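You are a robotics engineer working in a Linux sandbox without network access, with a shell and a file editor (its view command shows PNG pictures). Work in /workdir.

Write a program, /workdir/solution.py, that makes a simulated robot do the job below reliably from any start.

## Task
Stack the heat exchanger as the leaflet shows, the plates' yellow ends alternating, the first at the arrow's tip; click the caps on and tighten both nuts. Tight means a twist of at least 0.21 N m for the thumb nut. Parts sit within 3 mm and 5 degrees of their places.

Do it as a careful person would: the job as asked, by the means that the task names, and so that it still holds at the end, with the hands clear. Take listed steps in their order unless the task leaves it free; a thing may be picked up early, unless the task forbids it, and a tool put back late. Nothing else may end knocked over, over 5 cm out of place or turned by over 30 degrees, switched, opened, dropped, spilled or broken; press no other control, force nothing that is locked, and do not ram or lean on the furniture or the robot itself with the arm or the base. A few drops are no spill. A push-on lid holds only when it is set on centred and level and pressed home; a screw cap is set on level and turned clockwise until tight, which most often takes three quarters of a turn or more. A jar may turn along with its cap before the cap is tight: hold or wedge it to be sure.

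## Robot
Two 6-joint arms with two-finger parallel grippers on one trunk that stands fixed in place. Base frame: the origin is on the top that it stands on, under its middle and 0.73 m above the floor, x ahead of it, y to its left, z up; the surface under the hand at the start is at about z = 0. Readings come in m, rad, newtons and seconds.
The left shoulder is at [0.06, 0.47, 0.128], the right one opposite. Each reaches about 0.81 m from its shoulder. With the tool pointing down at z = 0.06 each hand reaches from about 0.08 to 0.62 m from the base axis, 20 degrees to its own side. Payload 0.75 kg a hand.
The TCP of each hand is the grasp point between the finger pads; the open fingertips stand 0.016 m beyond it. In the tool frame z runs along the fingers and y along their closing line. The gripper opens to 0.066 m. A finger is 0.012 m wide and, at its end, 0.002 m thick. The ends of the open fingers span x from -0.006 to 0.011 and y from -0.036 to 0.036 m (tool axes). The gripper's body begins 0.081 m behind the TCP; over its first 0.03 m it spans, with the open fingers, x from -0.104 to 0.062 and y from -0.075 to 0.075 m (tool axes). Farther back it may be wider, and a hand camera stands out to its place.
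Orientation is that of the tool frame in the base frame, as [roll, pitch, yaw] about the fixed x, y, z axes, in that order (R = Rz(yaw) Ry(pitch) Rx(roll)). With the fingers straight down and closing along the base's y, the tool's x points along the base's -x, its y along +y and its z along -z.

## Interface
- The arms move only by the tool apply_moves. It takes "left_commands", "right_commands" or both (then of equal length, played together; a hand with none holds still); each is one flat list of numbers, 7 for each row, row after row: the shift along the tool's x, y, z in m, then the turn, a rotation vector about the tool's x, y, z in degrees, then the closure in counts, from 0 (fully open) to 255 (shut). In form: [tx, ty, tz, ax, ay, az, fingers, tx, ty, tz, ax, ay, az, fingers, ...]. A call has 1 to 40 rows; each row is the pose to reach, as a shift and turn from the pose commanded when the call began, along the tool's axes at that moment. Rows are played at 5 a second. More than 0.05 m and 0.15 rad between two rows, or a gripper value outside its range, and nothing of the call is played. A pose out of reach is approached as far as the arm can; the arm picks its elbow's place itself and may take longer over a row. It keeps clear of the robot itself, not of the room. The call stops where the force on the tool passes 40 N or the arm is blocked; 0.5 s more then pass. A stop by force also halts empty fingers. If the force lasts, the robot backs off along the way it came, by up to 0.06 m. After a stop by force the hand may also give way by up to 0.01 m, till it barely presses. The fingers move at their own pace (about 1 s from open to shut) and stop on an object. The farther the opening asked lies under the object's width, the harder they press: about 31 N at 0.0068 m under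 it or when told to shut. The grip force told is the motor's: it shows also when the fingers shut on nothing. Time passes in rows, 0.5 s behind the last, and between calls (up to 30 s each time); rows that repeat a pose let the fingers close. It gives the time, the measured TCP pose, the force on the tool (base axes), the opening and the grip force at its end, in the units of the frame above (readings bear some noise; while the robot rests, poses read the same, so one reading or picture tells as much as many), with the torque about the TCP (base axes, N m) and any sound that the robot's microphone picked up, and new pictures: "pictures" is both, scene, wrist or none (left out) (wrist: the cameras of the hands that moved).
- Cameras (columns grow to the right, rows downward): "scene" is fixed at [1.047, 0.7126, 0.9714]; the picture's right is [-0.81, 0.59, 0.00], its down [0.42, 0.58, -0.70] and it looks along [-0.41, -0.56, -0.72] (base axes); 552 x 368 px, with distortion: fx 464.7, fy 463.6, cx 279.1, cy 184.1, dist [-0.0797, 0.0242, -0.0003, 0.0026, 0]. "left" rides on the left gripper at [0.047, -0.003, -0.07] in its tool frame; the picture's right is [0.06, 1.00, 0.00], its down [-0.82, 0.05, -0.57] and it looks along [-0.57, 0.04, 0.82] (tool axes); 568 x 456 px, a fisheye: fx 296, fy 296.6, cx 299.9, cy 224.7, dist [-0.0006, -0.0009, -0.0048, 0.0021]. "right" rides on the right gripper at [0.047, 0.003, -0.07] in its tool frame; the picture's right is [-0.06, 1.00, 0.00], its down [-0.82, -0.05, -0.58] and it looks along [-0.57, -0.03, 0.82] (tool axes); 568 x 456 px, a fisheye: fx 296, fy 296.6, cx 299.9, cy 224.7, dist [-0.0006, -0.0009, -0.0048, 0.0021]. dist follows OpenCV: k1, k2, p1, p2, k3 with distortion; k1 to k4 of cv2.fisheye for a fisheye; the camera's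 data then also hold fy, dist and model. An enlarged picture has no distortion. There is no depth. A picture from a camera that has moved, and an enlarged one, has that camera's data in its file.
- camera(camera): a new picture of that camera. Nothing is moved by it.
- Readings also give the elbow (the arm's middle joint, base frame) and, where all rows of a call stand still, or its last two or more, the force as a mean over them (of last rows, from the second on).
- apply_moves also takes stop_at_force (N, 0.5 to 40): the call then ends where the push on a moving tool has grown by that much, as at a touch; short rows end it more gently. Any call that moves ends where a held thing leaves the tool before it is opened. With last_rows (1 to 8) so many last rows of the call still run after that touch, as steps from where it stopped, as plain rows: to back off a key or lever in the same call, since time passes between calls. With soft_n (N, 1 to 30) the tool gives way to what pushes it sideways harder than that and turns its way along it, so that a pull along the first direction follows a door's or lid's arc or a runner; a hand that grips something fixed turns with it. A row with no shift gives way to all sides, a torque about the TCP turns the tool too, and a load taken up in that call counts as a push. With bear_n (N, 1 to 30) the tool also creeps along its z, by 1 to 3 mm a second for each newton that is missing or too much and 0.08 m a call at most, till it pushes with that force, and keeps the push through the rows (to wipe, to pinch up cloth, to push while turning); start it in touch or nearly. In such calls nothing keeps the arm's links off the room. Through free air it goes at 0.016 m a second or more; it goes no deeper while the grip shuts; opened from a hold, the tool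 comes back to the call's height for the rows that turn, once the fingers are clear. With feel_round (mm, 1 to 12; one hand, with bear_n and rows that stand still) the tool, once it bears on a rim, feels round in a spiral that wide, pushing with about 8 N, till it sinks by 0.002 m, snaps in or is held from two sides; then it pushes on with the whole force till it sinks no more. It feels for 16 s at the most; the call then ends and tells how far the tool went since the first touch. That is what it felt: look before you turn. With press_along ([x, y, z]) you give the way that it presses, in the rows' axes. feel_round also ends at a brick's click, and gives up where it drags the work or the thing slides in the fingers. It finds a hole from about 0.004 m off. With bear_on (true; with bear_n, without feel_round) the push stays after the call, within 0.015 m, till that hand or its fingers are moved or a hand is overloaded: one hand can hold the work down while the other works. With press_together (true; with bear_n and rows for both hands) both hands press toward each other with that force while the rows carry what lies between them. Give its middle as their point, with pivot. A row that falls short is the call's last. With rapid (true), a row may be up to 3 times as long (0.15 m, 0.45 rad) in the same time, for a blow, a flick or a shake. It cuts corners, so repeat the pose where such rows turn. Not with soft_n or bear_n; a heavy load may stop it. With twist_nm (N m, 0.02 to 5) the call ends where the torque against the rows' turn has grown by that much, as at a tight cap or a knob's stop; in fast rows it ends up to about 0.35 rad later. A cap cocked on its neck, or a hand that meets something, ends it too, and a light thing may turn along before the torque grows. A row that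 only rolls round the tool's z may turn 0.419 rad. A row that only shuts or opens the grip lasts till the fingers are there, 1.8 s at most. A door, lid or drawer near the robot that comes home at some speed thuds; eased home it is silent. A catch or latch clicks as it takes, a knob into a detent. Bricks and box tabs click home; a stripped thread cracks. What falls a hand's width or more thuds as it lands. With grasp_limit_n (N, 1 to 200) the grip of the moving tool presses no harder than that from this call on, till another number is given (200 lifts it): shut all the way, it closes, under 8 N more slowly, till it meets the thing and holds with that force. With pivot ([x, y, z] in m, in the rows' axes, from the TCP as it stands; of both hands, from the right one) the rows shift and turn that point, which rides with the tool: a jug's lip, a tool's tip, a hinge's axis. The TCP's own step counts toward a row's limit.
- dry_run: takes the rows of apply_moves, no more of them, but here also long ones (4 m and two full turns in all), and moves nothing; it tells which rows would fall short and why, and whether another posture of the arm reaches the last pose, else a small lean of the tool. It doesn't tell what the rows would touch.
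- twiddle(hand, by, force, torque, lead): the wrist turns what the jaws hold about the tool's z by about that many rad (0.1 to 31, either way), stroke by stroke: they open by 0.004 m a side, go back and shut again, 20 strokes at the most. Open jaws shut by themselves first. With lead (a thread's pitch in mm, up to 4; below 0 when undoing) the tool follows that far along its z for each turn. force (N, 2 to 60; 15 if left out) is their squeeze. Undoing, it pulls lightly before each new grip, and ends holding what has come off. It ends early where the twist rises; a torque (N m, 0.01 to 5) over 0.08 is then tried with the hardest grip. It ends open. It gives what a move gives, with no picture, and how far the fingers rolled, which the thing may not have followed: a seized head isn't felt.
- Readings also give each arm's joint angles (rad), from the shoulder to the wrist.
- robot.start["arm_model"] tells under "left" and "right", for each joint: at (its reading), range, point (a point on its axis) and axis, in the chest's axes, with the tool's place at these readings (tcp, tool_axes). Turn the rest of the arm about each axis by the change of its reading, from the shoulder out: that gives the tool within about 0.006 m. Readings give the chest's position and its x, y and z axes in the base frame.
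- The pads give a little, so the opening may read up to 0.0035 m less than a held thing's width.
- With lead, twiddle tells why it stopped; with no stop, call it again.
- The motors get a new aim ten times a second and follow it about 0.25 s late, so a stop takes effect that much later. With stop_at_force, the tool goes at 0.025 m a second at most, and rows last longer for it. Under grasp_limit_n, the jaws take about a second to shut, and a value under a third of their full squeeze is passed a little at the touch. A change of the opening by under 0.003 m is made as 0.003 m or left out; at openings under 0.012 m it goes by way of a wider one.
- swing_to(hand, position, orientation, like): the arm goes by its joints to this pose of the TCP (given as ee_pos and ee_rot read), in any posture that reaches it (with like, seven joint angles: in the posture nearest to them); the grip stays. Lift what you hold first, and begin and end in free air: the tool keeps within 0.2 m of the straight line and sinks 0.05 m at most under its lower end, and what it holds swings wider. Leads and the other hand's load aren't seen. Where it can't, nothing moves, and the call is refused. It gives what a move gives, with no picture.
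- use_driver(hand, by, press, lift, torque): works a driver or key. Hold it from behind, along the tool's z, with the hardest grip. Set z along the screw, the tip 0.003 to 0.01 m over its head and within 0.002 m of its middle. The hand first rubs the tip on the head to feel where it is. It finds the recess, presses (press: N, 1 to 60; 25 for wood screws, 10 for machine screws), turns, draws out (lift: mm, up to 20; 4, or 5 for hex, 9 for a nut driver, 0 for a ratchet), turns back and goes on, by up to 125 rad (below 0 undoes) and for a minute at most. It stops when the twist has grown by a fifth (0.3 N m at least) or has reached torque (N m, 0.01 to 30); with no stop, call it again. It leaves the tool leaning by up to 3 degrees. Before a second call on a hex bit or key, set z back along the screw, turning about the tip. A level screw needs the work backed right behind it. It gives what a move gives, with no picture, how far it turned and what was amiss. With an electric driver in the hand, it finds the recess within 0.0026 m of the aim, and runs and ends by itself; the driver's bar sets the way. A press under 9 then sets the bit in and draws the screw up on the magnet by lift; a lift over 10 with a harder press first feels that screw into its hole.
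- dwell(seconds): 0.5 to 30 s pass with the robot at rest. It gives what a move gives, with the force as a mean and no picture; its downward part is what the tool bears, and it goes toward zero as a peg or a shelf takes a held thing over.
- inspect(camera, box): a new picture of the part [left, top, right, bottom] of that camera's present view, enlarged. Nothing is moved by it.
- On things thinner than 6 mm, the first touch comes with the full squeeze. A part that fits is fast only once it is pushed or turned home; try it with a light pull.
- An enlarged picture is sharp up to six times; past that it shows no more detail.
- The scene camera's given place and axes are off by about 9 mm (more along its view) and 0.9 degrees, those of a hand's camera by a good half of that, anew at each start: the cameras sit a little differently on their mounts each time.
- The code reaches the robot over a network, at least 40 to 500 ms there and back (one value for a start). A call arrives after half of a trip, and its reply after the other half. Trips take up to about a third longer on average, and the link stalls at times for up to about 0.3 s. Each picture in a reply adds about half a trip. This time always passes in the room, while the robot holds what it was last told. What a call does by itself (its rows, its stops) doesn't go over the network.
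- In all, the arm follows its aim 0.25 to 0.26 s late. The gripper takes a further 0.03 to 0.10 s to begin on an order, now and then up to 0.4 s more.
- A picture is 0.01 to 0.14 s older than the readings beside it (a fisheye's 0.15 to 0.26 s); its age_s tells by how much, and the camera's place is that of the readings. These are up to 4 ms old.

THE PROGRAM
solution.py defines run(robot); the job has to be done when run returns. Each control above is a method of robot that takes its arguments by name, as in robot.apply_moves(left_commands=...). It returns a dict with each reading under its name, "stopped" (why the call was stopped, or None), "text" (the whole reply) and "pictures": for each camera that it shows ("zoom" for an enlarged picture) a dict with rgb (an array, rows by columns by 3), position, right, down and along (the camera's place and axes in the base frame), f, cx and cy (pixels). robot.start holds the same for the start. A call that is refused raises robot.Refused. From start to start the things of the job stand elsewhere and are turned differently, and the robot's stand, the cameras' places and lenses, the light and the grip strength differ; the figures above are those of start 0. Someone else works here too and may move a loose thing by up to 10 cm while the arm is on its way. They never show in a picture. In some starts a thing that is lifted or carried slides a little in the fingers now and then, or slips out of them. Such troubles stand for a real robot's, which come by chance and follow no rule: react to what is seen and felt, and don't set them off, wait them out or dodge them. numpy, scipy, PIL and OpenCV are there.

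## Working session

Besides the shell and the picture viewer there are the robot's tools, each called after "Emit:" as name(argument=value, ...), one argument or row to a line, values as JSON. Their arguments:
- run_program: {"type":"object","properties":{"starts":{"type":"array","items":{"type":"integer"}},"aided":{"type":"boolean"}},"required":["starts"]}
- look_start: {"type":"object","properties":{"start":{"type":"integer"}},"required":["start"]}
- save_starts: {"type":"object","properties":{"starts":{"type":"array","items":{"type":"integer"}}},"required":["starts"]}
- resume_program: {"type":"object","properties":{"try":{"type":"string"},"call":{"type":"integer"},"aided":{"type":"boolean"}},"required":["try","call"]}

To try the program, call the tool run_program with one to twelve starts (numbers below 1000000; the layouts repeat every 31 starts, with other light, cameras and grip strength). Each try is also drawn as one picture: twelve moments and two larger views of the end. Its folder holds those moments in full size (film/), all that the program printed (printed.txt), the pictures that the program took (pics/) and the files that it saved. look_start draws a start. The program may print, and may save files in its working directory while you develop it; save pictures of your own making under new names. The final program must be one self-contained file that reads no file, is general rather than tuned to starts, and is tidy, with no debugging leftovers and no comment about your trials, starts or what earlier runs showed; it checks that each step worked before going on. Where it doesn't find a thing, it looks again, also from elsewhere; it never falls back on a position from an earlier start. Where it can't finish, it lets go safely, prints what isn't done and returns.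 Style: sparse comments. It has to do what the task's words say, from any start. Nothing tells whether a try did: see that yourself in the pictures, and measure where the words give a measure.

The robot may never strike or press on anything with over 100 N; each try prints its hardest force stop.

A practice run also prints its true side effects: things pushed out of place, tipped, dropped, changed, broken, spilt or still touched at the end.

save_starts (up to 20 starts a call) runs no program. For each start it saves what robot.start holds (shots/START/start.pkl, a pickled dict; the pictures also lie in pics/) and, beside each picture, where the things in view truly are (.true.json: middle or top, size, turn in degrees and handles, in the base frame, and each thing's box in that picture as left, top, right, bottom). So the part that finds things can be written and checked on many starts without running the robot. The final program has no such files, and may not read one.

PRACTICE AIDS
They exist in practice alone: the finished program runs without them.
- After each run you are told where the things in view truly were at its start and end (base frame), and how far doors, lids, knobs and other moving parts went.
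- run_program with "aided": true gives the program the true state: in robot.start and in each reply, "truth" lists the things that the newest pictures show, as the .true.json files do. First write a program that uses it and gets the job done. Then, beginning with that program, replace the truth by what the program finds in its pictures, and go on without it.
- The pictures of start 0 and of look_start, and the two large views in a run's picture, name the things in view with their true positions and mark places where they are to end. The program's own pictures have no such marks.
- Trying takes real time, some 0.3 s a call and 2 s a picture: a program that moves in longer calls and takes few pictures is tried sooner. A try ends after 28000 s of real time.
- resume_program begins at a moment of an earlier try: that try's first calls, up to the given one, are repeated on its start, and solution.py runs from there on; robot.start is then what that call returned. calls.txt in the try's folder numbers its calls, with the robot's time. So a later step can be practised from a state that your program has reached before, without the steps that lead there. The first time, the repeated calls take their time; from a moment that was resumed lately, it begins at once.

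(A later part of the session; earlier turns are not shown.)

Emit:
run_program(
  starts=[0],
  aided=true,
)

```text
start 0: the program ran to its end; ended at 1 s after 4 calls; force stops 0; side effects: none; picture: runs/004_start0/film.png
truly, at the start (base frame, m): chevron plate middle [0.415, -0.13, 0.023], turned 180.0 degrees; chevron plate middle [0.415, -0.213, 0.023], turned 180.0 degrees; chevron plate middle [0.415, -0.296, 0.023], turned 0.0 degrees; chevron plate middle [0.415, -0.379, 0.023], turned 180.0 degrees; chevron plate middle [0.415, 0.19, 0.023], turned 0.0 degrees; chevron plate middle [0.415, 0.273, 0.023], turned 180.0 degrees; chevron plate middle [0.415, 0.356, 0.023], turned 0.0 degrees; chevron plate middle [0.415, 0.439, 0.023], turned 0.0 degrees; chevron plate middle [0.58, -0.07, 0.023], turned 90.0 degrees; cover plate middle [0.58, 0.13, 0.033], turned 90.0 degrees; spacer sleeve middle [0.555, -0.21, 0.025], turned 90.0 degrees; spacer sleeve middle [0.555, -0.265, 0.025], turned 90.0 degrees; thumb nut middle [0.555, -0.325, 0.019], turned 90.0 degrees; thumb nut middle [0.617, -0.325, 0.019], turned 90.0 degrees; port cap middle [0.55, 0.27, 0.021], turned 90.0 degrees; port cap middle [0.55, 0.325, 0.021], turned 90.0 degrees
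truly, at the end (base frame, m): chevron plate middle [0.415, -0.13, 0.023], turned 180.0 degrees; chevron plate middle [0.415, -0.213, 0.023], turned 180.0 degrees; chevron plate middle [0.415, -0.296, 0.023], turned 0.0 degrees; chevron plate middle [0.415, -0.379, 0.023], turned 180.0 degrees; chevron plate middle [0.415, 0.19, 0.023], turned 0.0 degrees; chevron plate middle [0.415, 0.273, 0.023], turned 180.0 degrees; chevron plate middle [0.415, 0.356, 0.023], turned 0.0 degrees; chevron plate middle [0.415, 0.439, 0.023], turned 0.0 degrees; chevron plate middle [0.58, -0.07, 0.023], turned 90.0 degrees; cover plate middle [0.58, 0.13, 0.033], turned 90.0 degrees; spacer sleeve middle [0.555, -0.21, 0.025], turned 90.0 degrees; spacer sleeve middle [0.555, -0.265, 0.025], turned 90.0 degrees; thumb nut middle [0.555, -0.325, 0.019], turned 90.0 degrees; thumb nut middle [0.617, -0.325, 0.019], turned 90.0 degrees; port cap middle [0.55, 0.27, 0.021], turned 90.0 degrees; port cap middle [0.55, 0.325, 0.021], turned 90.0 degrees
0577,  0.9983, -0.009 ]), 'down': array([ 0.821 , -0.0423,  0.5694]), 'along': array([ 0.5681, -0.0402, -0.822 ]), 'f': 671.2, 'cx': -68.6, 'cy': 480.2, 'age_s': 0.187, 'rgb': (568, 568, 3)}
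[{'name': 'chevron plate', 'centre': [0.415, -0.13, 0.023], 'size': [0.16, 0.054, 0.004], 'yaw': 180.0, 'tilt': 0, 'foot_top_z': [0.021, 0.025]}, {'name': 'chevron plate', 'centre': [0.415, -0.213, 0.023], 'size': [0.16, 0.054, 0.004], 'yaw': 180.0, 'tilt': 0, 'foot_top_z': [0.021, 0.025]}, {'name': 'chevron plate', 'centre': [0.415, -0.296, 0.023], 'size': [0.16, 0.054, 0.004], 'yaw': 0.0, 'tilt': 0, 'foot_top_z': [0.021, 0.025]}, {'name': 'chevron plate', 'centre': [0.415, -0.379, 0.023], 'size': [0.16, 0.054, 0.004], 'yaw': 180.0, 'tilt': 0, 'foot_top_z': [0.021, 0.025]}, {'name': 'chevron plate', 'centre': [0.415, 0.19, 0.023], 'size': [0.16, 0.054, 0.004], 'yaw': 0.0, 'tilt': 0, 'foot_top_z': [0.021, 0.025]}, {'name': 'chevron plate', 'centre': [0.415, 0.273, 0.023], 'size': [0.16, 0.054, 0.004], 'yaw': 180.0, 'tilt': 0, 'foot_top_z': [0.021, 0.025]}, {'name': 'chevron plate', 'centre': [0.415, 0.356, 0.023], 'size': [0.16, 0.054, 0.004], 'yaw': 0.0, 'tilt': 0, 'foot_top_z': [0.021, 0.025]}, {'name': 'chevron plate', 'centre': [0.415, 0.439, 0.023], 'size': [0.16, 0.054, 0.004], 'yaw': 0.0, 'tilt': 0, 'foot_top_z': [0.021, 0.025]}, {'name': 'chevron plate', 'centre': [0.58, -0.07, 0.023], 'size': [0.16, 0.054, 0.004], 'yaw': 90.0, 'tilt': 0, 'foot_top_z': [0.021, 0.025]}, {'name': 'cover plate', 'centre': [0.58, 0.13, 0.033], 'size': [0.16, 0.054, 0.024], 'yaw': 90.0, 'tilt': 0, 'foot_top_z': [0.021, 0.045]}, {'name': 'spacer sleeve', 'centre': [0.555, -0.21, 0.025], 'size': [0.018, 0.018, 0.026], 'yaw': 90.0, 'tilt': 0, 'foot_top_z': [0.012, 0.038]}, {'name': 'spacer sleeve', 'centre': [0.555, -0.265, 0.025], 'size': [0.018, 0.018, 0.026], 'yaw': 90.0, 'tilt': 0, 'foot_top_z': [0.012, 0.038]}, {'name': 'thumb nut', 'centre': [0.555, -0.325, 0.019], 'size': [0.029,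 0.029, 0.014], 'yaw': 90.0, 'tilt': 0, 'foot_top_z': [0.012, 0.026]}, {'name': 'thumb nut', 'centre': [0.617, -0.325, 0.019], 'size': [0.029, 0.029, 0.014], 'yaw': 90.0, 'tilt': 0, 'foot_top_z': [0.012, 0.026]}, {'name': 'port cap', 'centre': [0.55, 0.27, 0.021], 'size': [0.022, 0.022, 0.018], 'yaw': 90.0, 'tilt': 0, 'foot_top_z': [0.012, 0.03]}, {'name': 'port cap', 'centre': [0.55, 0.325, 0.021], 'size': [0.022, 0.022, 0.018], 'yaw': 90.0, 'tilt': 0, 'foot_top_z': [0.012, 0.03]}]
['Refused', 'start']
```

```bash
cd /workdir; ls -R runs/004_start0; cat runs/004_start0/calls.txt; head -c 2500 runs/004_start0/printed.txt; python3 -c "
import json,pickle
for s in range(20,31):
    th={}
    for c in ['scene','right','left']:
        for t in json.load(open(f'shots/{s}/pics/000_{c}.true.json'))['things']:
            th[(t['name'],tuple(t['centre']))]=t
    d=pickle.load(open(f'shots/{s}/start.pkl','rb'))
    print(s,d['left_ee_pos'],d['right_ee_pos'],d['pictures']['scene']['position'], hash(' '.join(f\"{k[0][:6]}{k[1][:2]}{abs(t['yaw']):.0f}\" for k,t in sorted(th.items()))), [ (round(d['pictures'][c]['f']),d['pictures'][c]['cx'],d['pictures'][c]['rgb'].shape) for c in ['scene','left','right']])
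"
```

```text
runs/004_start0:
calls.txt
film
film.png
pics
printed.txt
solution.py

runs/004_start0/film:
00_0s.png
01_0s.png
02_0s.png
03_0s.png
04_0s.png
05_0s.png
06_1s.png
07_1s.png
08_1s.png
09_1s.png
10_1s.png
11_1s.png

runs/004_start0/pics:
000_left.json
000_left.png
000_right.json
000_right.png
000_scene.json
000_scene.png
001_zoom.json
001_zoom.png
002_zoom.json
002_zoom.png
003_zoom.json
003_zoom.png
004_zoom.json
004_zoom.png
1 0.1 s inspect
2 0.4 s inspect
3 0.7 s inspect
4 1.0 s inspect
2.44 times; it has an f, cx and cy of its own
{'position': array([1.047 , 0.7126, 0.9714]), 'right': array([-0.8087,  0.5883,  0.    ]), 'down': array([ 0.4209,  0.5786, -0.6986]), 'along': array([-0.411 , -0.565 , -0.7155]), 'f': 1135.6, 'cx': 63.8, 'cy': 357.6, 'age_s': 0.081, 'rgb': (372, 552, 3)}
{'position': array([ 0.2885, -0.1087,  0.3281]), 'right': array([ 0.0577,  0.9983, -0.009 ]), 'down': array([ 0.821 , -0.0423,  0.5694]), 'along': array([ 0.5681, -0.0402, -0.822 ]), 'f': 671.2, 'cx': -68.6, 'cy': 480.2, 'age_s': 0.187, 'rgb': (568, 568, 3)}
[{'name': 'chevron plate', 'centre': [0.415, -0.13, 0.023], 'size': [0.16, 0.054, 0.004], 'yaw': 180.0, 'tilt': 0, 'foot_top_z': [0.021, 0.025]}, {'name': 'chevron plate', 'centre': [0.415, -0.213, 0.023], 'size': [0.16, 0.054, 0.004], 'yaw': 180.0, 'tilt': 0, 'foot_top_z': [0.021, 0.025]}, {'name': 'chevron plate', 'centre': [0.415, -0.296, 0.023], 'size': [0.16, 0.054, 0.004], 'yaw': 0.0, 'tilt': 0, 'foot_top_z': [0.021, 0.025]}, {'name': 'chevron plate', 'centre': [0.415, -0.379, 0.023], 'size': [0.16, 0.054, 0.004], 'yaw': 180.0, 'tilt': 0, 'foot_top_z': [0.021, 0.025]}, {'name': 'chevron plate', 'centre': [0.415, 0.19, 0.023], 'size': [0.16, 0.054, 0.004], 'yaw': 0.0, 'tilt': 0, 'foot_top_z': [0.021, 0.025]}, {'name':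 'chevron plate', 'centre': [0.415, 0.273, 0.023], 'size': [0.16, 0.054, 0.004], 'yaw': 180.0, 'tilt': 0, 'foot_top_z': [0.021, 0.025]}, {'name': 'chevron plate', 'centre': [0.415, 0.356, 0.023], 'size': [0.16, 0.054, 0.004], 'yaw': 0.0, 'tilt': 0, 'foot_top_z': [0.021, 0.025]}, {'name': 'chevron plate', 'centre': [0.415, 0.439, 0.023], 'size': [0.16, 0.054, 0.004], 'yaw': 0.0, 'tilt': 0, 'foot_top_z': [0.021, 0.025]}, {'name': 'chevron plate', 'centre': [0.58, -0.07, 0.023], 'size': [0.16, 0.054, 0.004], 'yaw': 90.0, 'tilt': 0, 'foot_top_z': [0.021, 0.025]}, {'name': 'cover plate', 'centre': [0.58, 0.13, 0.033], 'size': [0.16, 0.054, 0.024], 'yaw': 90.0, 'tilt': 0, 'foot_top_z': [0.021, 0.045]}, {'name': 'spacer sleeve', 'centre': [0.555, -0.21, 0.025], 'size': [0.018, 0.018, 0.026], 'yaw': 90.0, 'tilt': 0, 'foot_top_z': [0.012, 0.038]}, {'name': 'spacer sleeve', 'centre': [0.555, -0.265, 0.025], 'size': [0.018, 0.018, 0.026], 'yaw': 90.0, 'tilt': 0, 'foot_top_z': [0.012, 0.038]}, {'name': 'thumb nut', 'centre': [0.555, -0.325, 0.019], 'size': [0.029, 0.029, 0.014], 'yaw': 90.0, 'tilt': 0, 'foot_top_z': [0.012, 0.026]}, {'name': 'thumb nut', 'centre': [0.617, -0.325, 0.019], 'size': [0.020 [0.3316, 0.1256, 0.2269] [0.3262, -0.1374, 0.227] [0.789  0.8164 0.6791] 1728316859775673404 [(384, 279.1, (368, 552, 3)), (296, 299.9, (456, 568, 3)), (296, 299.9, (456, 568, 3))]
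21 [0.3679, 0.1998, 0.2271] [0.2638, -0.1216, 0.284] [0.851  0.4811 0.9732] 1728316859775673404 [(378, 279.1, (368, 552, 3)), (296, 299.9, (456, 568, 3)), (296, 299.9, (456, 568, 3))]
22 [0.332, 0.1239, 0.2266] [0.3292, -0.7165, 0.264] [0.8733 0.021  1.2114] 1728316859775673404 [(465, 279.1, (368, 552, 3)), (296, 299.9, (456, 568, 3)), (296, 299.9, (456, 568, 3))]
23 [0.3248, 0.1428, 0.277] [0.3371, -0.1085, 0.2272] [ 1.0677 -0.5635  0.7482] 1728316859775673404 [(457, 279.1, (368, 552, 3)), (296, 299.9, (456, 568, 3)), (296, 299.9, (456, 568, 3))]
24 [0.3358, 0.1122, 0.2274] [0.3188, -0.155, 0.2277] [1.0811 0.6484 0.6964] 1728316859775673404 [(444, 279.1, (368, 552, 3)), (296, 299.9, (456, 568, 3)), (296, 299.9, (456, 568, 3))]
25 [0.317, 0.1589, 0.2281] [0.3277, -0.1345, 0.2277] [ 1.0285 -0.4951  0.8333] 1728316859775673404 [(451, 279.1, (368, 552, 3)), (296, 299.9, (456, 568, 3)), (296, 299.9, (456, 568, 3))]
26 [0.333, 0.1211, 0.2277] [0.322, -0.1481, 0.2281] [0.8674 0.7839 1.2104] 1728316859775673404 [(465, 279.1, (368, 552, 3)), (296, 299.9, (456, 568, 3)), (296, 299.9, (456, 568, 3))]
27 [0.3313, 0.1267, 0.2281] [0.3384, -0.1058, 0.252] [ 1.114  -0.5731  0.677 ] 1728316859775673404 [(463, 279.1, (368, 552, 3)), (296, 299.9, (456, 568, 3)), (296, 299.9, (456, 568, 3))]
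28 [0.3374, 0.109, 0.2271] [0.3126, -0.1666, 0.2285] [ 1.0411 -0.5934  0.7405] 1728316859775673404 [(452, 279.1, (368, 552, 3)), (296, 299.9, (456, 568, 3)), (296, 299.9, (456, 568, 3))]
29 [0.3329, 0.1219, 0.2278] [0.3361, -0.1124, 0.2262] [ 1.0239 -0.521   0.8081] 1728316859775673404 [(448, 279.1, (368, 552, 3)), (296, 299.9, (456, 568, 3)), (296, 299.9, (456, 568, 3))]
30 [0.3255, 0.1403, 0.2821] [0.3369, -0.109, 0.2272] [1.2277 0.7641 1.0244] 1728316859775673404 [(465, 279.1, (368, 552, 3)), (296, 299.9, (456, 568, 3)), (296, 299.9, (456, 568, 3))]
```

```bash
cd /workdir; mkdir -p dev; cat > dev/mont.py <<'EOF'
import sys
from PIL import Image, ImageDraw
def mont(files,out,cols=2,scale=1.0):
    ims=[Image.open(f).convert('RGB') for f in files]
    ims=[i.resize((int(i.width*scale),int(i.height*scale)),Image.LANCZOS) for i in ims]
    w=max(i.width for i in ims);h=max(i.height for i in ims)
    rows=(len(ims)+cols-1)//cols
    W=Image.new('RGB',(w*cols,h*rows))
    d=ImageDraw.Draw(W)
    for k,i in enumerate(ims):
        W.paste(i,(w*(k%cols),h*(k//cols))); d.text((w*(k%cols)+3,h*(k//cols)+3),files[k].split('/')[-1],fill=(255,0,255))
    W.save(out)
if __name__=='__main__':
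    mont(sys.argv[3:],'/tmp/m.png',int(sys.argv[1]),float(sys.argv[2]))
EOF
python3 dev/mont.py 2 1 runs/004_start0/pics/00[1-4]_zoom.png
```

```text
(no output)
```

View /tmp/m.png

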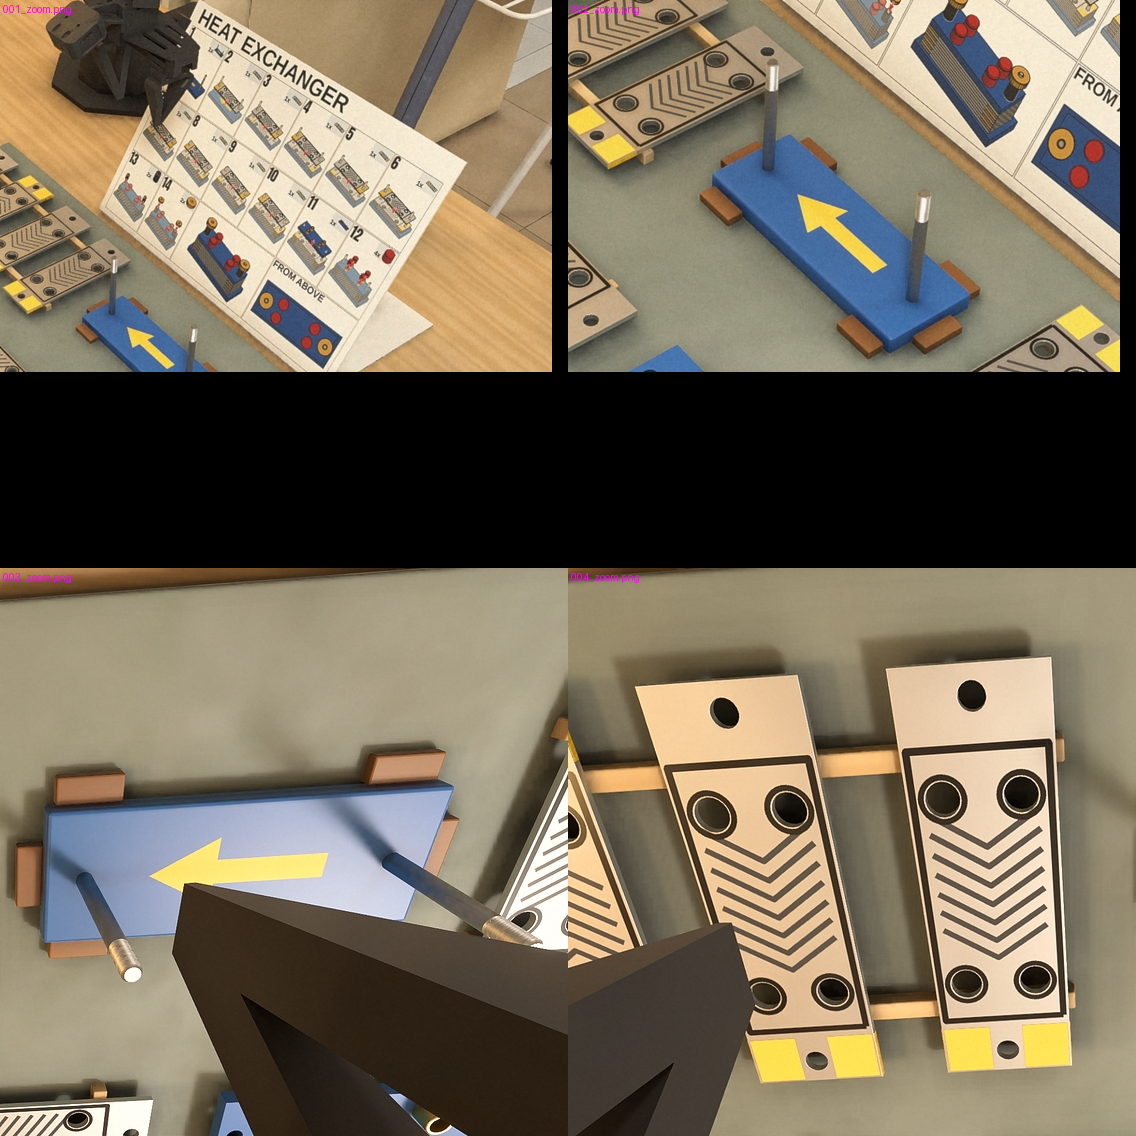

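```bash
cd /workdir; cat > solution.py <<'EOF'
import numpy as np
def run(robot):
    for b in ([310,45,390,105],[350,65,430,125],[295,85,375,145],[340,105,420,165],[290,105,370,165],[320,130,400,190]):
        r=robot.inspect(camera="scene", box=b)
EOF
```

```text
(no output)
```

Emit:
run_program(
  starts=[3],
)

```text
start 3: the program ran to its end; ended at 3 s after 6 calls; force stops 0; side effects: none; picture: runs/005_start3/film.png
truly, at the start (base frame, m): chevron plate middle [0.415, -0.13, 0.023], turned 180.0 degrees; chevron plate middle [0.415, -0.213, 0.023], turned 180.0 degrees; chevron plate middle [0.415, -0.296, 0.023], turned 0.0 degrees; chevron plate middle [0.415, -0.379, 0.023], turned 180.0 degrees; chevron plate middle [0.415, 0.19, 0.023], turned 0.0 degrees; chevron plate middle [0.415, 0.273, 0.023], turned 180.0 degrees; chevron plate middle [0.415, 0.356, 0.023], turned 0.0 degrees; chevron plate middle [0.415, 0.439, 0.023], turned 0.0 degrees; chevron plate middle [0.58, -0.07, 0.023], turned 90.0 degrees; cover plate middle [0.58, 0.13, 0.033], turned 90.0 degrees; spacer sleeve middle [0.555, -0.21, 0.025], turned 90.0 degrees; spacer sleeve middle [0.555, -0.265, 0.025], turned 90.0 degrees; thumb nut middle [0.555, -0.325, 0.019], turned 90.0 degrees; thumb nut middle [0.617, -0.325, 0.019], turned 90.0 degrees; port cap middle [0.55, 0.27, 0.021], turned 90.0 degrees; port cap middle [0.55, 0.325, 0.021], turned 90.0 degrees
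truly, at the end (base frame, m): chevron plate middle [0.415, -0.13, 0.023], turned 180.0 degrees; chevron plate middle [0.415, -0.213, 0.023], turned 180.0 degrees; chevron plate middle [0.415, -0.296, 0.023], turned 0.0 degrees; chevron plate middle [0.415, -0.379, 0.023], turned 180.0 degrees; chevron plate middle [0.415, 0.19, 0.023], turned 0.0 degrees; chevron plate middle [0.415, 0.273, 0.023], turned 180.0 degrees; chevron plate middle [0.415, 0.356, 0.023], turned 0.0 degrees; chevron plate middle [0.415, 0.439, 0.023], turned 0.0 degrees; chevron plate middle [0.58, -0.07, 0.023], turned 90.0 degrees; cover plate middle [0.58, 0.13, 0.033], turned 90.0 degrees; spacer sleeve middle [0.555, -0.21, 0.025], turned 90.0 degrees; spacer sleeve middle [0.555, -0.265, 0.025], turned 90.0 degrees; thumb nut middle [0.555, -0.325, 0.019], turned 90.0 degrees; thumb nut middle [0.617, -0.325, 0.019], turned 90.0 degrees; port cap middle [0.55, 0.27, 0.021], turned 90.0 degrees; port cap middle [0.55, 0.325, 0.021], turned 90.0 degrees
```

```bash
cd /workdir; python3 dev/mont.py 2 1.4 runs/005_start3/pics/00[1-6]_zoom.png
```

```text
(no output)
```

View /tmp/m.png

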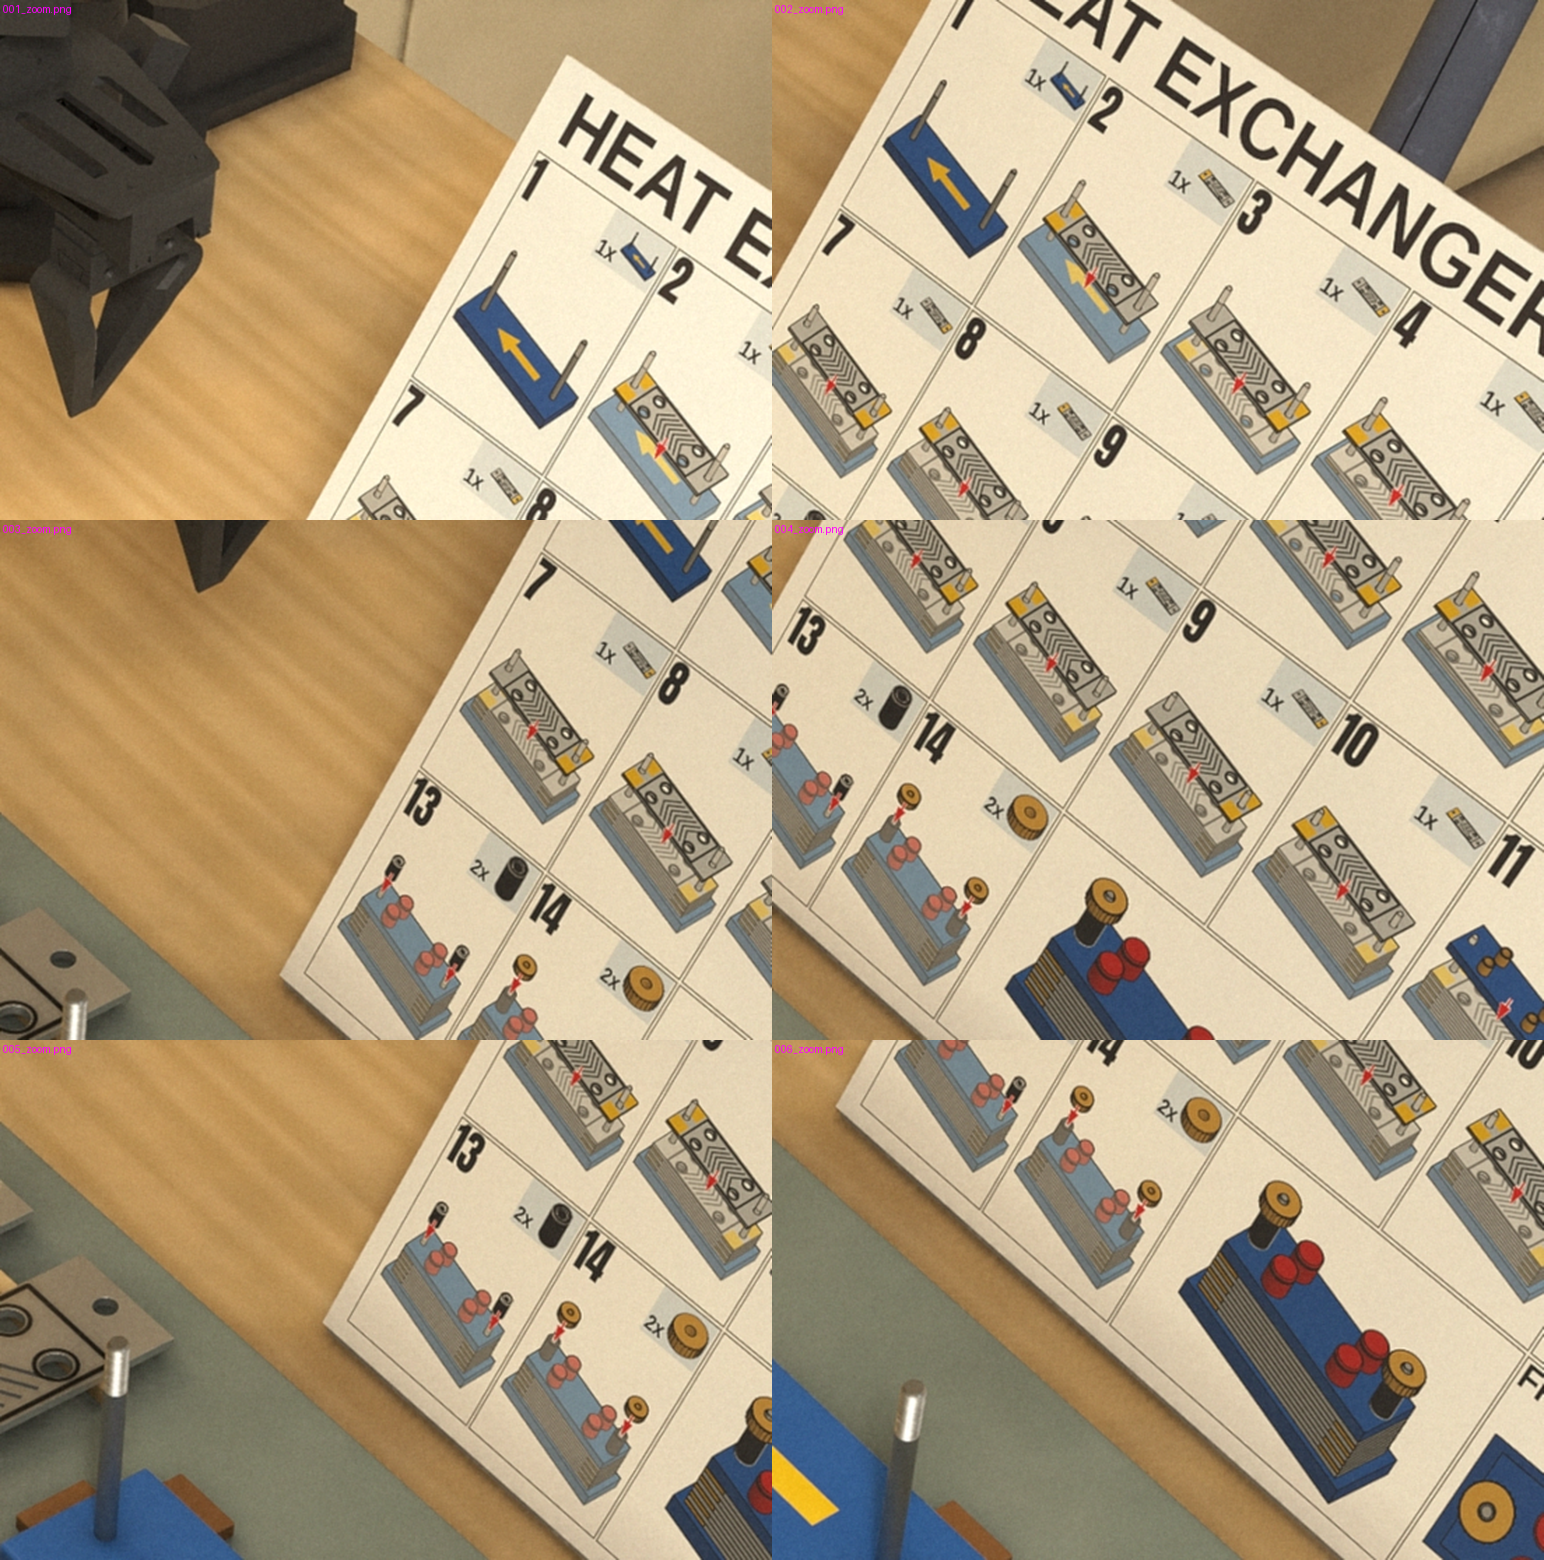

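```bash
cd /workdir; cat > dev/explib.py <<'EOF'
import numpy as np, pickle, time
from scipy.spatial.transform import Rotation as Rot
def T(R=np.eye(3),p=(0,0,0)):
    M=np.eye(4); M[:3,:3]=R; M[:3,3]=p; return M
def rz(a): return Rot.from_euler('z',a,degrees=True).as_matrix()
def ry(a): return Rot.from_euler('y',a,degrees=True).as_matrix()
def rx(a): return Rot.from_euler('x',a,degrees=True).as_matrix()
DOWN=np.diag([-1.,1,-1])
def tool(p,head=0,tilt=0,roll=0): return T(rz(head)@ry(-tilt)@rx(roll)@DOWN,p)
LOG=[]
class Arm:
    def __init__(s,robot,side):
        s.robot=robot; s.side=side; s.r=robot.start; s.cmd=s.pose(); s.grip=0
    def pose(s): return T(Rot.from_euler('xyz',s.r[s.side+'_ee_rot']).as_matrix(),s.r[s.side+'_ee_pos'])
    def rows(s,goal,step=0.04,turn=0.14,hold=0):
        D=np.linalg.inv(s.cmd)@goal; rv=Rot.from_matrix(D[:3,:3]).as_rotvec()
        n=max(1,int(np.ceil(max(np.linalg.norm(D[:3,3])/step,np.linalg.norm(rv)/turn))))
        out=[]
        for k in list(range(1,n+1))+[n]*hold: out+=[*(D[:3,3]*k/n),*np.degrees(rv*k/n),s.grip]
        return [float(v) for v in out]
    def go(s,goal,tag='',step=0.04,turn=0.14,hold=0,**kw):
        s.r=s.robot.apply_moves(**{s.side+'_commands':s.rows(goal,step,turn,hold)},**kw); s.cmd=goal.copy()
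        LOG.append(dict(kind='move',tag=tag,side=s.side,cmd=s.cmd.copy(),r=s.r))
        if s.r['stopped']: print(tag,'stopped',s.r['stopped'])
        return s.r
    def swing(s,goal,tag=''):
        s.r=s.robot.swing_to(hand=s.side,position=[float(v) for v in goal[:3,3]],orientation=[float(v) for v in Rot.from_matrix(goal[:3,:3]).as_euler('xyz')]); s.cmd=goal.copy()
        LOG.append(dict(kind='swing',tag=tag,side=s.side,cmd=s.cmd.copy(),r=s.r))
        return s.r
    def look(s,tag='',box=None,cam=None):
        cam=cam or s.side
        r=s.robot.camera(camera=cam) if box is None else s.robot.inspect(camera=cam,box=box)
        LOG.append(dict(kind='look',tag=tag,side=s.side,cam=cam,cmd=s.cmd.copy(),r=r,last=s.r,box=box))
        return r
    def err(s):
        P=s.pose(); return np.round((P[:3,3]-s.cmd[:3,3])*1000,1),np.round(np.degrees(Rot.from_matrix(P[:3,:3]@s.cmd[:3,:3].T).as_rotvec()),2)
def save(): pickle.dump(LOG,open('log.pkl','wb'))
EOF
cat > dev/e1.py <<'EOF'
def run(robot):
    R=Arm(robot,'right'); L=Arm(robot,'left')
    t0=time.time()
    r=R.swing(tool((0.40,-0.20,0.16),0,0),'a'); print(r['text']); print(R.err(), time.time()-t0)
    r=R.go(R.cmd,'hold',hold=3); print(r['text']); print(R.err())
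    r=R.look('a'); print(r['text'], list(r.keys()))
    R.look('a',box=[200,30,400,230]); R.look('a',box=[200,200,400,400])
    R.go(tool((0.41,-0.13,0.075),0,0),'b',hold=2); print(R.err())
    R.look('b'); R.look('b',box=[170,30,430,290]); R.look('b',box=[170,170,430,430])
    R.grip=255; R.go(R.cmd,'shut',hold=6); print(R.r['text']); R.look('shut'); R.look('shut',box=[240,130,340,230])
    R.grip=128; R.go(R.cmd,'half',hold=6); print(R.r['text']); R.look('half')
    R.grip=0; R.go(R.cmd,'open',hold=6); R.look('open',box=[150,130,250,230]); R.look('open',box=[360,130,460,230])
    R.go(tool((0.41,-0.13,0.16),0,0),'c')
    R.go(tool((0.40,-0.07,0.16),90,10),'d',hold=2); print(R.err())
    R.look('d'); R.look('d',box=[190,60,410,280])
    R.go(tool((0.50,-0.17,0.10),0,0),'e',hold=2); print(R.err())
    R.look('e'); R.look('e',box=[190,120,410,340])
    R.go(tool((0.55,-0.30,0.08),0,0),'f',hold=2); print(R.err())
    R.look('f'); R.look('f',box=[200,50,400,250]); R.look('f',box=[200,170,400,370])
    R.go(tool((0.40,-0.30,0.18),0,0),'g',hold=2); print(R.err())
    L.swing(tool((0.42,0.25,0.18),-45,0),'h'); print(L.err())
    L.go(tool((0.54,0.29,0.08),0,0),'i',hold=2); print(L.err())
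    L.look('i'); L.look('i',box=[190,80,410,300])
    L.go(tool((0.55,0.19,0.10),-90,15),'j',hold=2); print(L.err())
    L.look('j'); L.look('j',box=[190,80,410,300])
    L.go(tool((0.42,0.16,0.16),-90,10),'k',hold=2); print(L.err())
    L.look('k'); L.look('k',box=[190,80,410,300])
    print(time.time()-t0)
    save()
EOF
cat dev/explib.py dev/e1.py > solution.py
```

```text
(no output)
```

Emit:
run_program(
  starts=[0],
  aided=true,
)

```text
start 0: the program ran to its end; ended at 41 s after 39 calls; force stops 0; side effects: none; picture: runs/006_start0/film.png
truly, at the start (base frame, m): chevron plate middle [0.415, -0.13, 0.023], turned 180.0 degrees; chevron plate middle [0.415, -0.213, 0.023], turned 180.0 degrees; chevron plate middle [0.415, -0.296, 0.023], turned 0.0 degrees; chevron plate middle [0.415, -0.379, 0.023], turned 180.0 degrees; chevron plate middle [0.415, 0.19, 0.023], turned 0.0 degrees; chevron plate middle [0.415, 0.273, 0.023], turned 180.0 degrees; chevron plate middle [0.415, 0.356, 0.023], turned 0.0 degrees; chevron plate middle [0.415, 0.439, 0.023], turned 0.0 degrees; chevron plate middle [0.58, -0.07, 0.023], turned 90.0 degrees; cover plate middle [0.58, 0.13, 0.033], turned 90.0 degrees; spacer sleeve middle [0.555, -0.21, 0.025], turned 90.0 degrees; spacer sleeve middle [0.555, -0.265, 0.025], turned 90.0 degrees; thumb nut middle [0.555, -0.325, 0.019], turned 90.0 degrees; thumb nut middle [0.617, -0.325, 0.019], turned 90.0 degrees; port cap middle [0.55, 0.27, 0.021], turned 90.0 degrees; port cap middle [0.55, 0.325, 0.021], turned 90.0 degrees
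truly, at the end (base frame, m): chevron plate middle [0.415, -0.13, 0.023], turned 180.0 degrees; chevron plate middle [0.415, -0.213, 0.023], turned 180.0 degrees; chevron plate middle [0.415, -0.296, 0.023], turned 0.0 degrees; chevron plate middle [0.415, -0.379, 0.023], turned 180.0 degrees; chevron plate middle [0.415, 0.19, 0.023], turned 0.0 degrees; chevron plate middle [0.415, 0.273, 0.023], turned 180.0 degrees; chevron plate middle [0.415, 0.356, 0.023], turned 0.0 degrees; chevron plate middle [0.415, 0.439, 0.023], turned 0.0 degrees; chevron plate middle [0.58, -0.07, 0.023], turned 90.0 degrees; cover plate middle [0.58, 0.13, 0.033], turned 90.0 degrees; spacer sleeve middle [0.555, -0.21, 0.025], turned 90.0 degrees; spacer sleeve middle [0.555, -0.265, 0.025], turned 90.0 degrees; thumb nut middle [0.555, -0.325, 0.019], turned 90.0 degrees; thumb nut middle [0.617, -0.325, 0.019], turned 90.0 degrees; port cap middle [0.55, 0.27, 0.021], turned 90.0 degrees; port cap middle [0.55, 0.325, 0.021], turned 90.0 degrees
bout the tool's z of: [2.269, -3.665]
chest position: [0.0001, -0.0, 0.1282]
chest axes: [[1.0, 0.0, 0.0], [0.0, 1.0, 0.0], [0.0, 0.0, 1.0]]
(array([ -0.5,   1. , -17.1]), array([-1.58,  2.  ,  0.05]))
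taken ['stopped', 'text', 'taken', 'truth', 'pictures']
(array([-1.9, -4.6, -6.1]), array([-0.89,  0.86,  0.21]))
time_s: 9.1
left_ee_pos: [0.3248, 0.7196, 0.2172]
left_ee_rot: [-3.121, -0.028, 3.141]
left_contact_force: [-0.4, 1.3, 0.3]
left_mean force: [-0.04, 0.11, -0.03]
left_torque: [0.03, 0.0, 0.02]
left_finger_gap: 0.0661
left_grasp_force: 0.1
left_joint angles: [-0.754, 0.04, 0.0, 1.56, -0.003, 1.58, -0.754]
left_elbow: [0.112, 0.5191, 0.4251]
right_ee_pos: [0.4091, -0.1326, 0.0688]
right_ee_rot: [-3.129, -0.016, -3.14]
right_contact_force: [-1.5, -2.8, 0.6]
right_mean force: [-3.1, -2.75, 0.0]
right_torque: [-0.03, 0.0, -0.03]
right_finger_gap: 0.0
right_grasp_force: 22.0
right_joint angles: [0.768, 0.529, 0.0, 1.342, 0.002, 1.292, 0.763]
right_elbow: [0.206, -0.329, 0.3568]
right joints allow a turn about the tool's z of: [2.269, -3.84]
chest position: [0.0001, -0.0, 0.1282]
chest axes: [[1.0, 0.0, 0.0], [0.0, 1.0, 0.0], [0.0, 0.0, 1.0]]
time_s: 12.1
left_ee_pos: [0.3249, 0.7196, 0.2172]
left_ee_rot: [-3.121, -0.028, 3.141]
left_contact_force: [-0.3, -0.2, 0.8]
left_mean force: [-0.12, 0.02, -0.05]
left_torque: [-0.03, -0.03, -0.06]
left_finger_gap: 0.0661
left_grasp_force: 0.0
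left_joint angles: [-0.754, 0.04, 0.0, 1.56, -0.005, 1.58, -0.754]
left_elbow: [0.112, 0.5191, 0.4251]
right_ee_pos: [0.4093, -0.1325, 0.0685]
right_ee_rot: [-3.128, -0.012, -3.138]
right_contact_force: [-0.1, 0.2, 0.1]
right_mean force: [-0.42, -0.91, 0.67]
right_torque: [-0.04, 0.1, 0.0]
right_finger_gap: 0.0331
right_grasp_force: 0.1
right_joint angles: [0.768, 0.529, 0.0, 1.342, 0.0, 1.29, 0.764]
right_elbow: [0.206, -0.329, 0.3568]
right joints allow a turn about the tool's z of: [2.269, -3.84]
chest position: [0.0001, -0.0, 0.1282]
chest axes: [[1.0, 0.0, 0.0], [0.0, 1.0, 0.0], [0.0, 0.0, 1.0]]
(array([ 0.5, -1.6, -7.6]), array([-0.77,  0.43, -0.45]))
(array([-2.9, -0.9, -6.5]), array([-0.26,  0.92,  0.09]))
(array([ -5.1,  -0.7, -24.4]), array([-0.71,  2.81, -0.3 ]))
(array([  2.3,   1.5, -12.6]), array([-0.72,  1.72, -0.08]))
(array([-2. ,  3.3, -5.4]), array([0.78, 1.08, 0.22]))
(array([-3.7,  0.9, -6.5]), array([ 0.5 ,  0.91, -0.5 ]))
(array([-0.7,  3.4, -7.5]), array([0.79, 0.98, 0.33]))
(array([  2.3,  -0.7, -19. ]), array([1.4 , 1.79, 0.12]))
42.867727756500244
```

```bash
cd /workdir; d=$(ls -d runs/* | tail -1); cat $d/printed.txt | cut -c1-400; ls $d $d/pics | grep -v json | tr '\n' ' '
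```

```text
time_s: 1.4
left_ee_pos: [0.3247, 0.7198, 0.2173]
left_ee_rot: [-3.119, -0.028, 3.142]
left_contact_force: [0.0, -0.7, 0.0]
left_torque: [0.0, -0.05, -0.06]
left_finger_gap: 0.0661
left_grasp_force: 0.1
left_joint angles: [-0.754, 0.04, 0.0, 1.56, -0.003, 1.58, -0.754]
left_elbow: [0.112, 0.5191, 0.4251]
right_ee_pos: [0.3997, -0.1983, 0.1431]
right_ee_rot: [-3.112, -0.037, -3.141]
right_contact_force: [4.2, 2.9, 0.9]
right_torque: [-0.02, 0.08, -0.07]
right_finger_gap: 0.0661
right_grasp_force: 0.0
right_joint angles: [0.675, 0.312, 0.0, 1.435, 0.0, 1.442, 0.672]
right_elbow: [0.176, -0.377, 0.395]
chest position: [0.0001, -0.0, 0.1282]
chest axes: [[1.0, 0.0, 0.0], [0.0, 1.0, 0.0], [0.0, 0.0, 1.0]]
(array([ -0.3,   1.7, -16.9]), array([-1.7 ,  2.12,  0.07])) 0.8585598468780518
time_s: 2.9
left_ee_pos: [0.3247, 0.7198, 0.2173]
left_ee_rot: [-3.119, -0.028, 3.142]
left_contact_force: [-0.3, 0.6, -0.2]
left_mean force: [-0.24, 0.15, 0.14]
left_torque: [0.01, -0.03, -0.02]
left_finger_gap: 0.0661
left_grasp_force: 0.1
left_joint angles: [-0.754, 0.04, 0.0, 1.56, -0.003, 1.58, -0.754]
left_elbow: [0.112, 0.5191, 0.4251]
right_ee_pos: [0.3995, -0.199, 0.1429]
right_ee_rot: [-3.114, -0.035, 3.142]
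right_contact_force: [3.5, 3.5, -0.4]
right_mean force: [4.06, 3.56, 0.8]
right_torque: [-0.03, 0.1, -0.03]
right_finger_gap: 0.0661
right_grasp_force: 0.1
right_joint angles: [0.674, 0.311, 0.0, 1.438, 0.0, 1.438, 0.672]
right_elbow: [0.1759, -0.378, 0.396]
right joints allow a turn about the tool's z of: [2.269, -3.665]
chest position: [0.0001, -0.0, 0.1282]
chest axes: [[1.0, 0.0, 0.0], [0.0, 1.0, 0.0], [0.0, 0.0, 1.0]]
(array([ -0.5,   1. , -17.1]), array([-1.58,  2.  ,  0.05]))
taken ['stopped', 'text', 'taken', 'truth', 'pictures']
(array([-1.9, -4.6, -6.1]), array([-0.89,  0.86,  0.21]))
time_s: 9.1
left_ee_pos: [0.3248, 0.7196, 0.2172]
left_ee_rot: [-3.121, -0.028, 3.141]
left_contact_force: [-0.4, 1.3, 0.3]
left_mean force: [-0.04, 0.11, -0.03]
left_torque: [0.03, 0.0, 0.02]
left_finger_gap: 0.0661
left_grasp_force: 0.1
left_joint angles: [-0.754, 0.04, 0.0, 1.56, -0.003, 1.58, -0.754]
left_elbow: [0.112, 0.5191, 0.4251]
right_ee_pos: [0.4091, -0.1326, 0.0688]
right_ee_rot: [-3.129, -0.016, -3.14]
right_contact_force: [-1.5, -2.8, 0.6]
right_mean force: [-3.1, -2.75, 0.0]
right_torque: [-0.03, 0.0, -0.03]
right_finger_gap: 0.0
right_grasp_force: 22.0
right_joint angles: [0.768, 0.529, 0.0, 1.342, 0.002, 1.292, 0.763]
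right_elbow: [0.206, -0.329, 0.3568]
right joints allow a turn about the tool's z of: [2.269, -3.84]
chest position: [0.0001, -0.0, 0.1282]
chest axes: [[1.0, 0.0, 0.0], [0.0, 1.0, 0.0], [0.0, 0.0, 1.0]]
time_s: 12.1
left_ee_pos: [0.3249, 0.7196, 0.2172]
left_ee_rot: [-3.121, -0.028, 3.141]
left_contact_force: [-0.3, -0.2, 0.8]
left_mean force: [-0.12, 0.02, -0.05]
left_torque: [-0.03, -0.03, -0.06]
left_finger_gap: 0.0661
left_grasp_force: 0.0
left_joint angles: [-0.754, 0.04, 0.0, 1.56, -0.005, 1.58, -0.754]
left_elbow: [0.112, 0.5191, 0.4251]
right_ee_pos: [0.4093, -0.1325, 0.0685]
right_ee_rot: [-3.128, -0.012, -3.138]
right_contact_force: [-0.1, 0.2, 0.1]
right_mean force: [-0.42, -0.91, 0.67]
right_torque: [-0.04, 0.1, 0.0]
right_finger_gap: 0.0331
right_grasp_force: 0.1
right_joint angles: [0.768, 0.529, 0.0, 1.342, 0.0, 1.29, 0.764]
right_elbow: [0.206, -0.329, 0.3568]
right joints allow a turn about the tool's z of: [2.269, -3.84]
chest position: [0.0001, -0.0, 0.1282]
chest axes: [[1.0, 0.0, 0.0], [0.0, 1.0, 0.0], [0.0, 0.0, 1.0]]
(array([ 0.5, -1.6, -7.6]), array([-0.77,  0.43, -0.45]))
(array([-2.9, -0.9, -6.5]), array([-0.26,  0.92,  0.09]))
(array([ -5.1,  -0.7, -24.4]), array([-0.71,  2.81, -0.3 ]))
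(array([  2.3,   1.5, -12.6]), array([-0.72,  1.72, -0.08]))
(array([-2. ,  3.3, -5.4]), array([0.78, 1.08, 0.22]))
(array([-3.7,  0.9, -6.5]), array([ 0.5 ,  0.91, -0.5 ]))
(array([-0.7,  3.4, -7.5]), array([0.79, 0.98, 0.33]))
(array([  2.3,  -0.7, -19. ]), array([1.4 , 1.79, 0.12]))
42.867727756500244
runs/006_start0: calls.txt film film.png log.pkl pics printed.txt solution.py  runs/006_start0/pics: 000_left.png 000_right.png 000_scene.png 003_right.png 004_zoom.png 005_zoom.png 008_right.png 009_zoom.png 010_zoom.png 012_right.png 013_zoom.png 016_right.png 018_zoom.png 019_zoom.png 023_right.png 024_zoom.png 026_right.png 027_zoom.png 030_right.png 031_zoom.png 032_zoom.png 037_left.png 038_zoom.png 041_left.png 042_zoom.png 044_left.png 045_zoom.png 
```

```bash
cd /workdir/runs/006_start0/pics; python3 /workdir/dev/mont.py 3 1 003_right.png 008_right.png 012_right.png 013_zoom.png 018_zoom.png 019_zoom.png 023_right.png 024_zoom.png 010_zoom.png; cp /tmp/m.png /tmp/m1.png;  python3 /workdir/dev/mont.py 3 1 030_right.png 031_zoom.png 032_zoom.png 037_left.png 038_zoom.png 041_left.png 042_zoom.png 044_left.png 045_zoom.png
```

```text
(no output)
```

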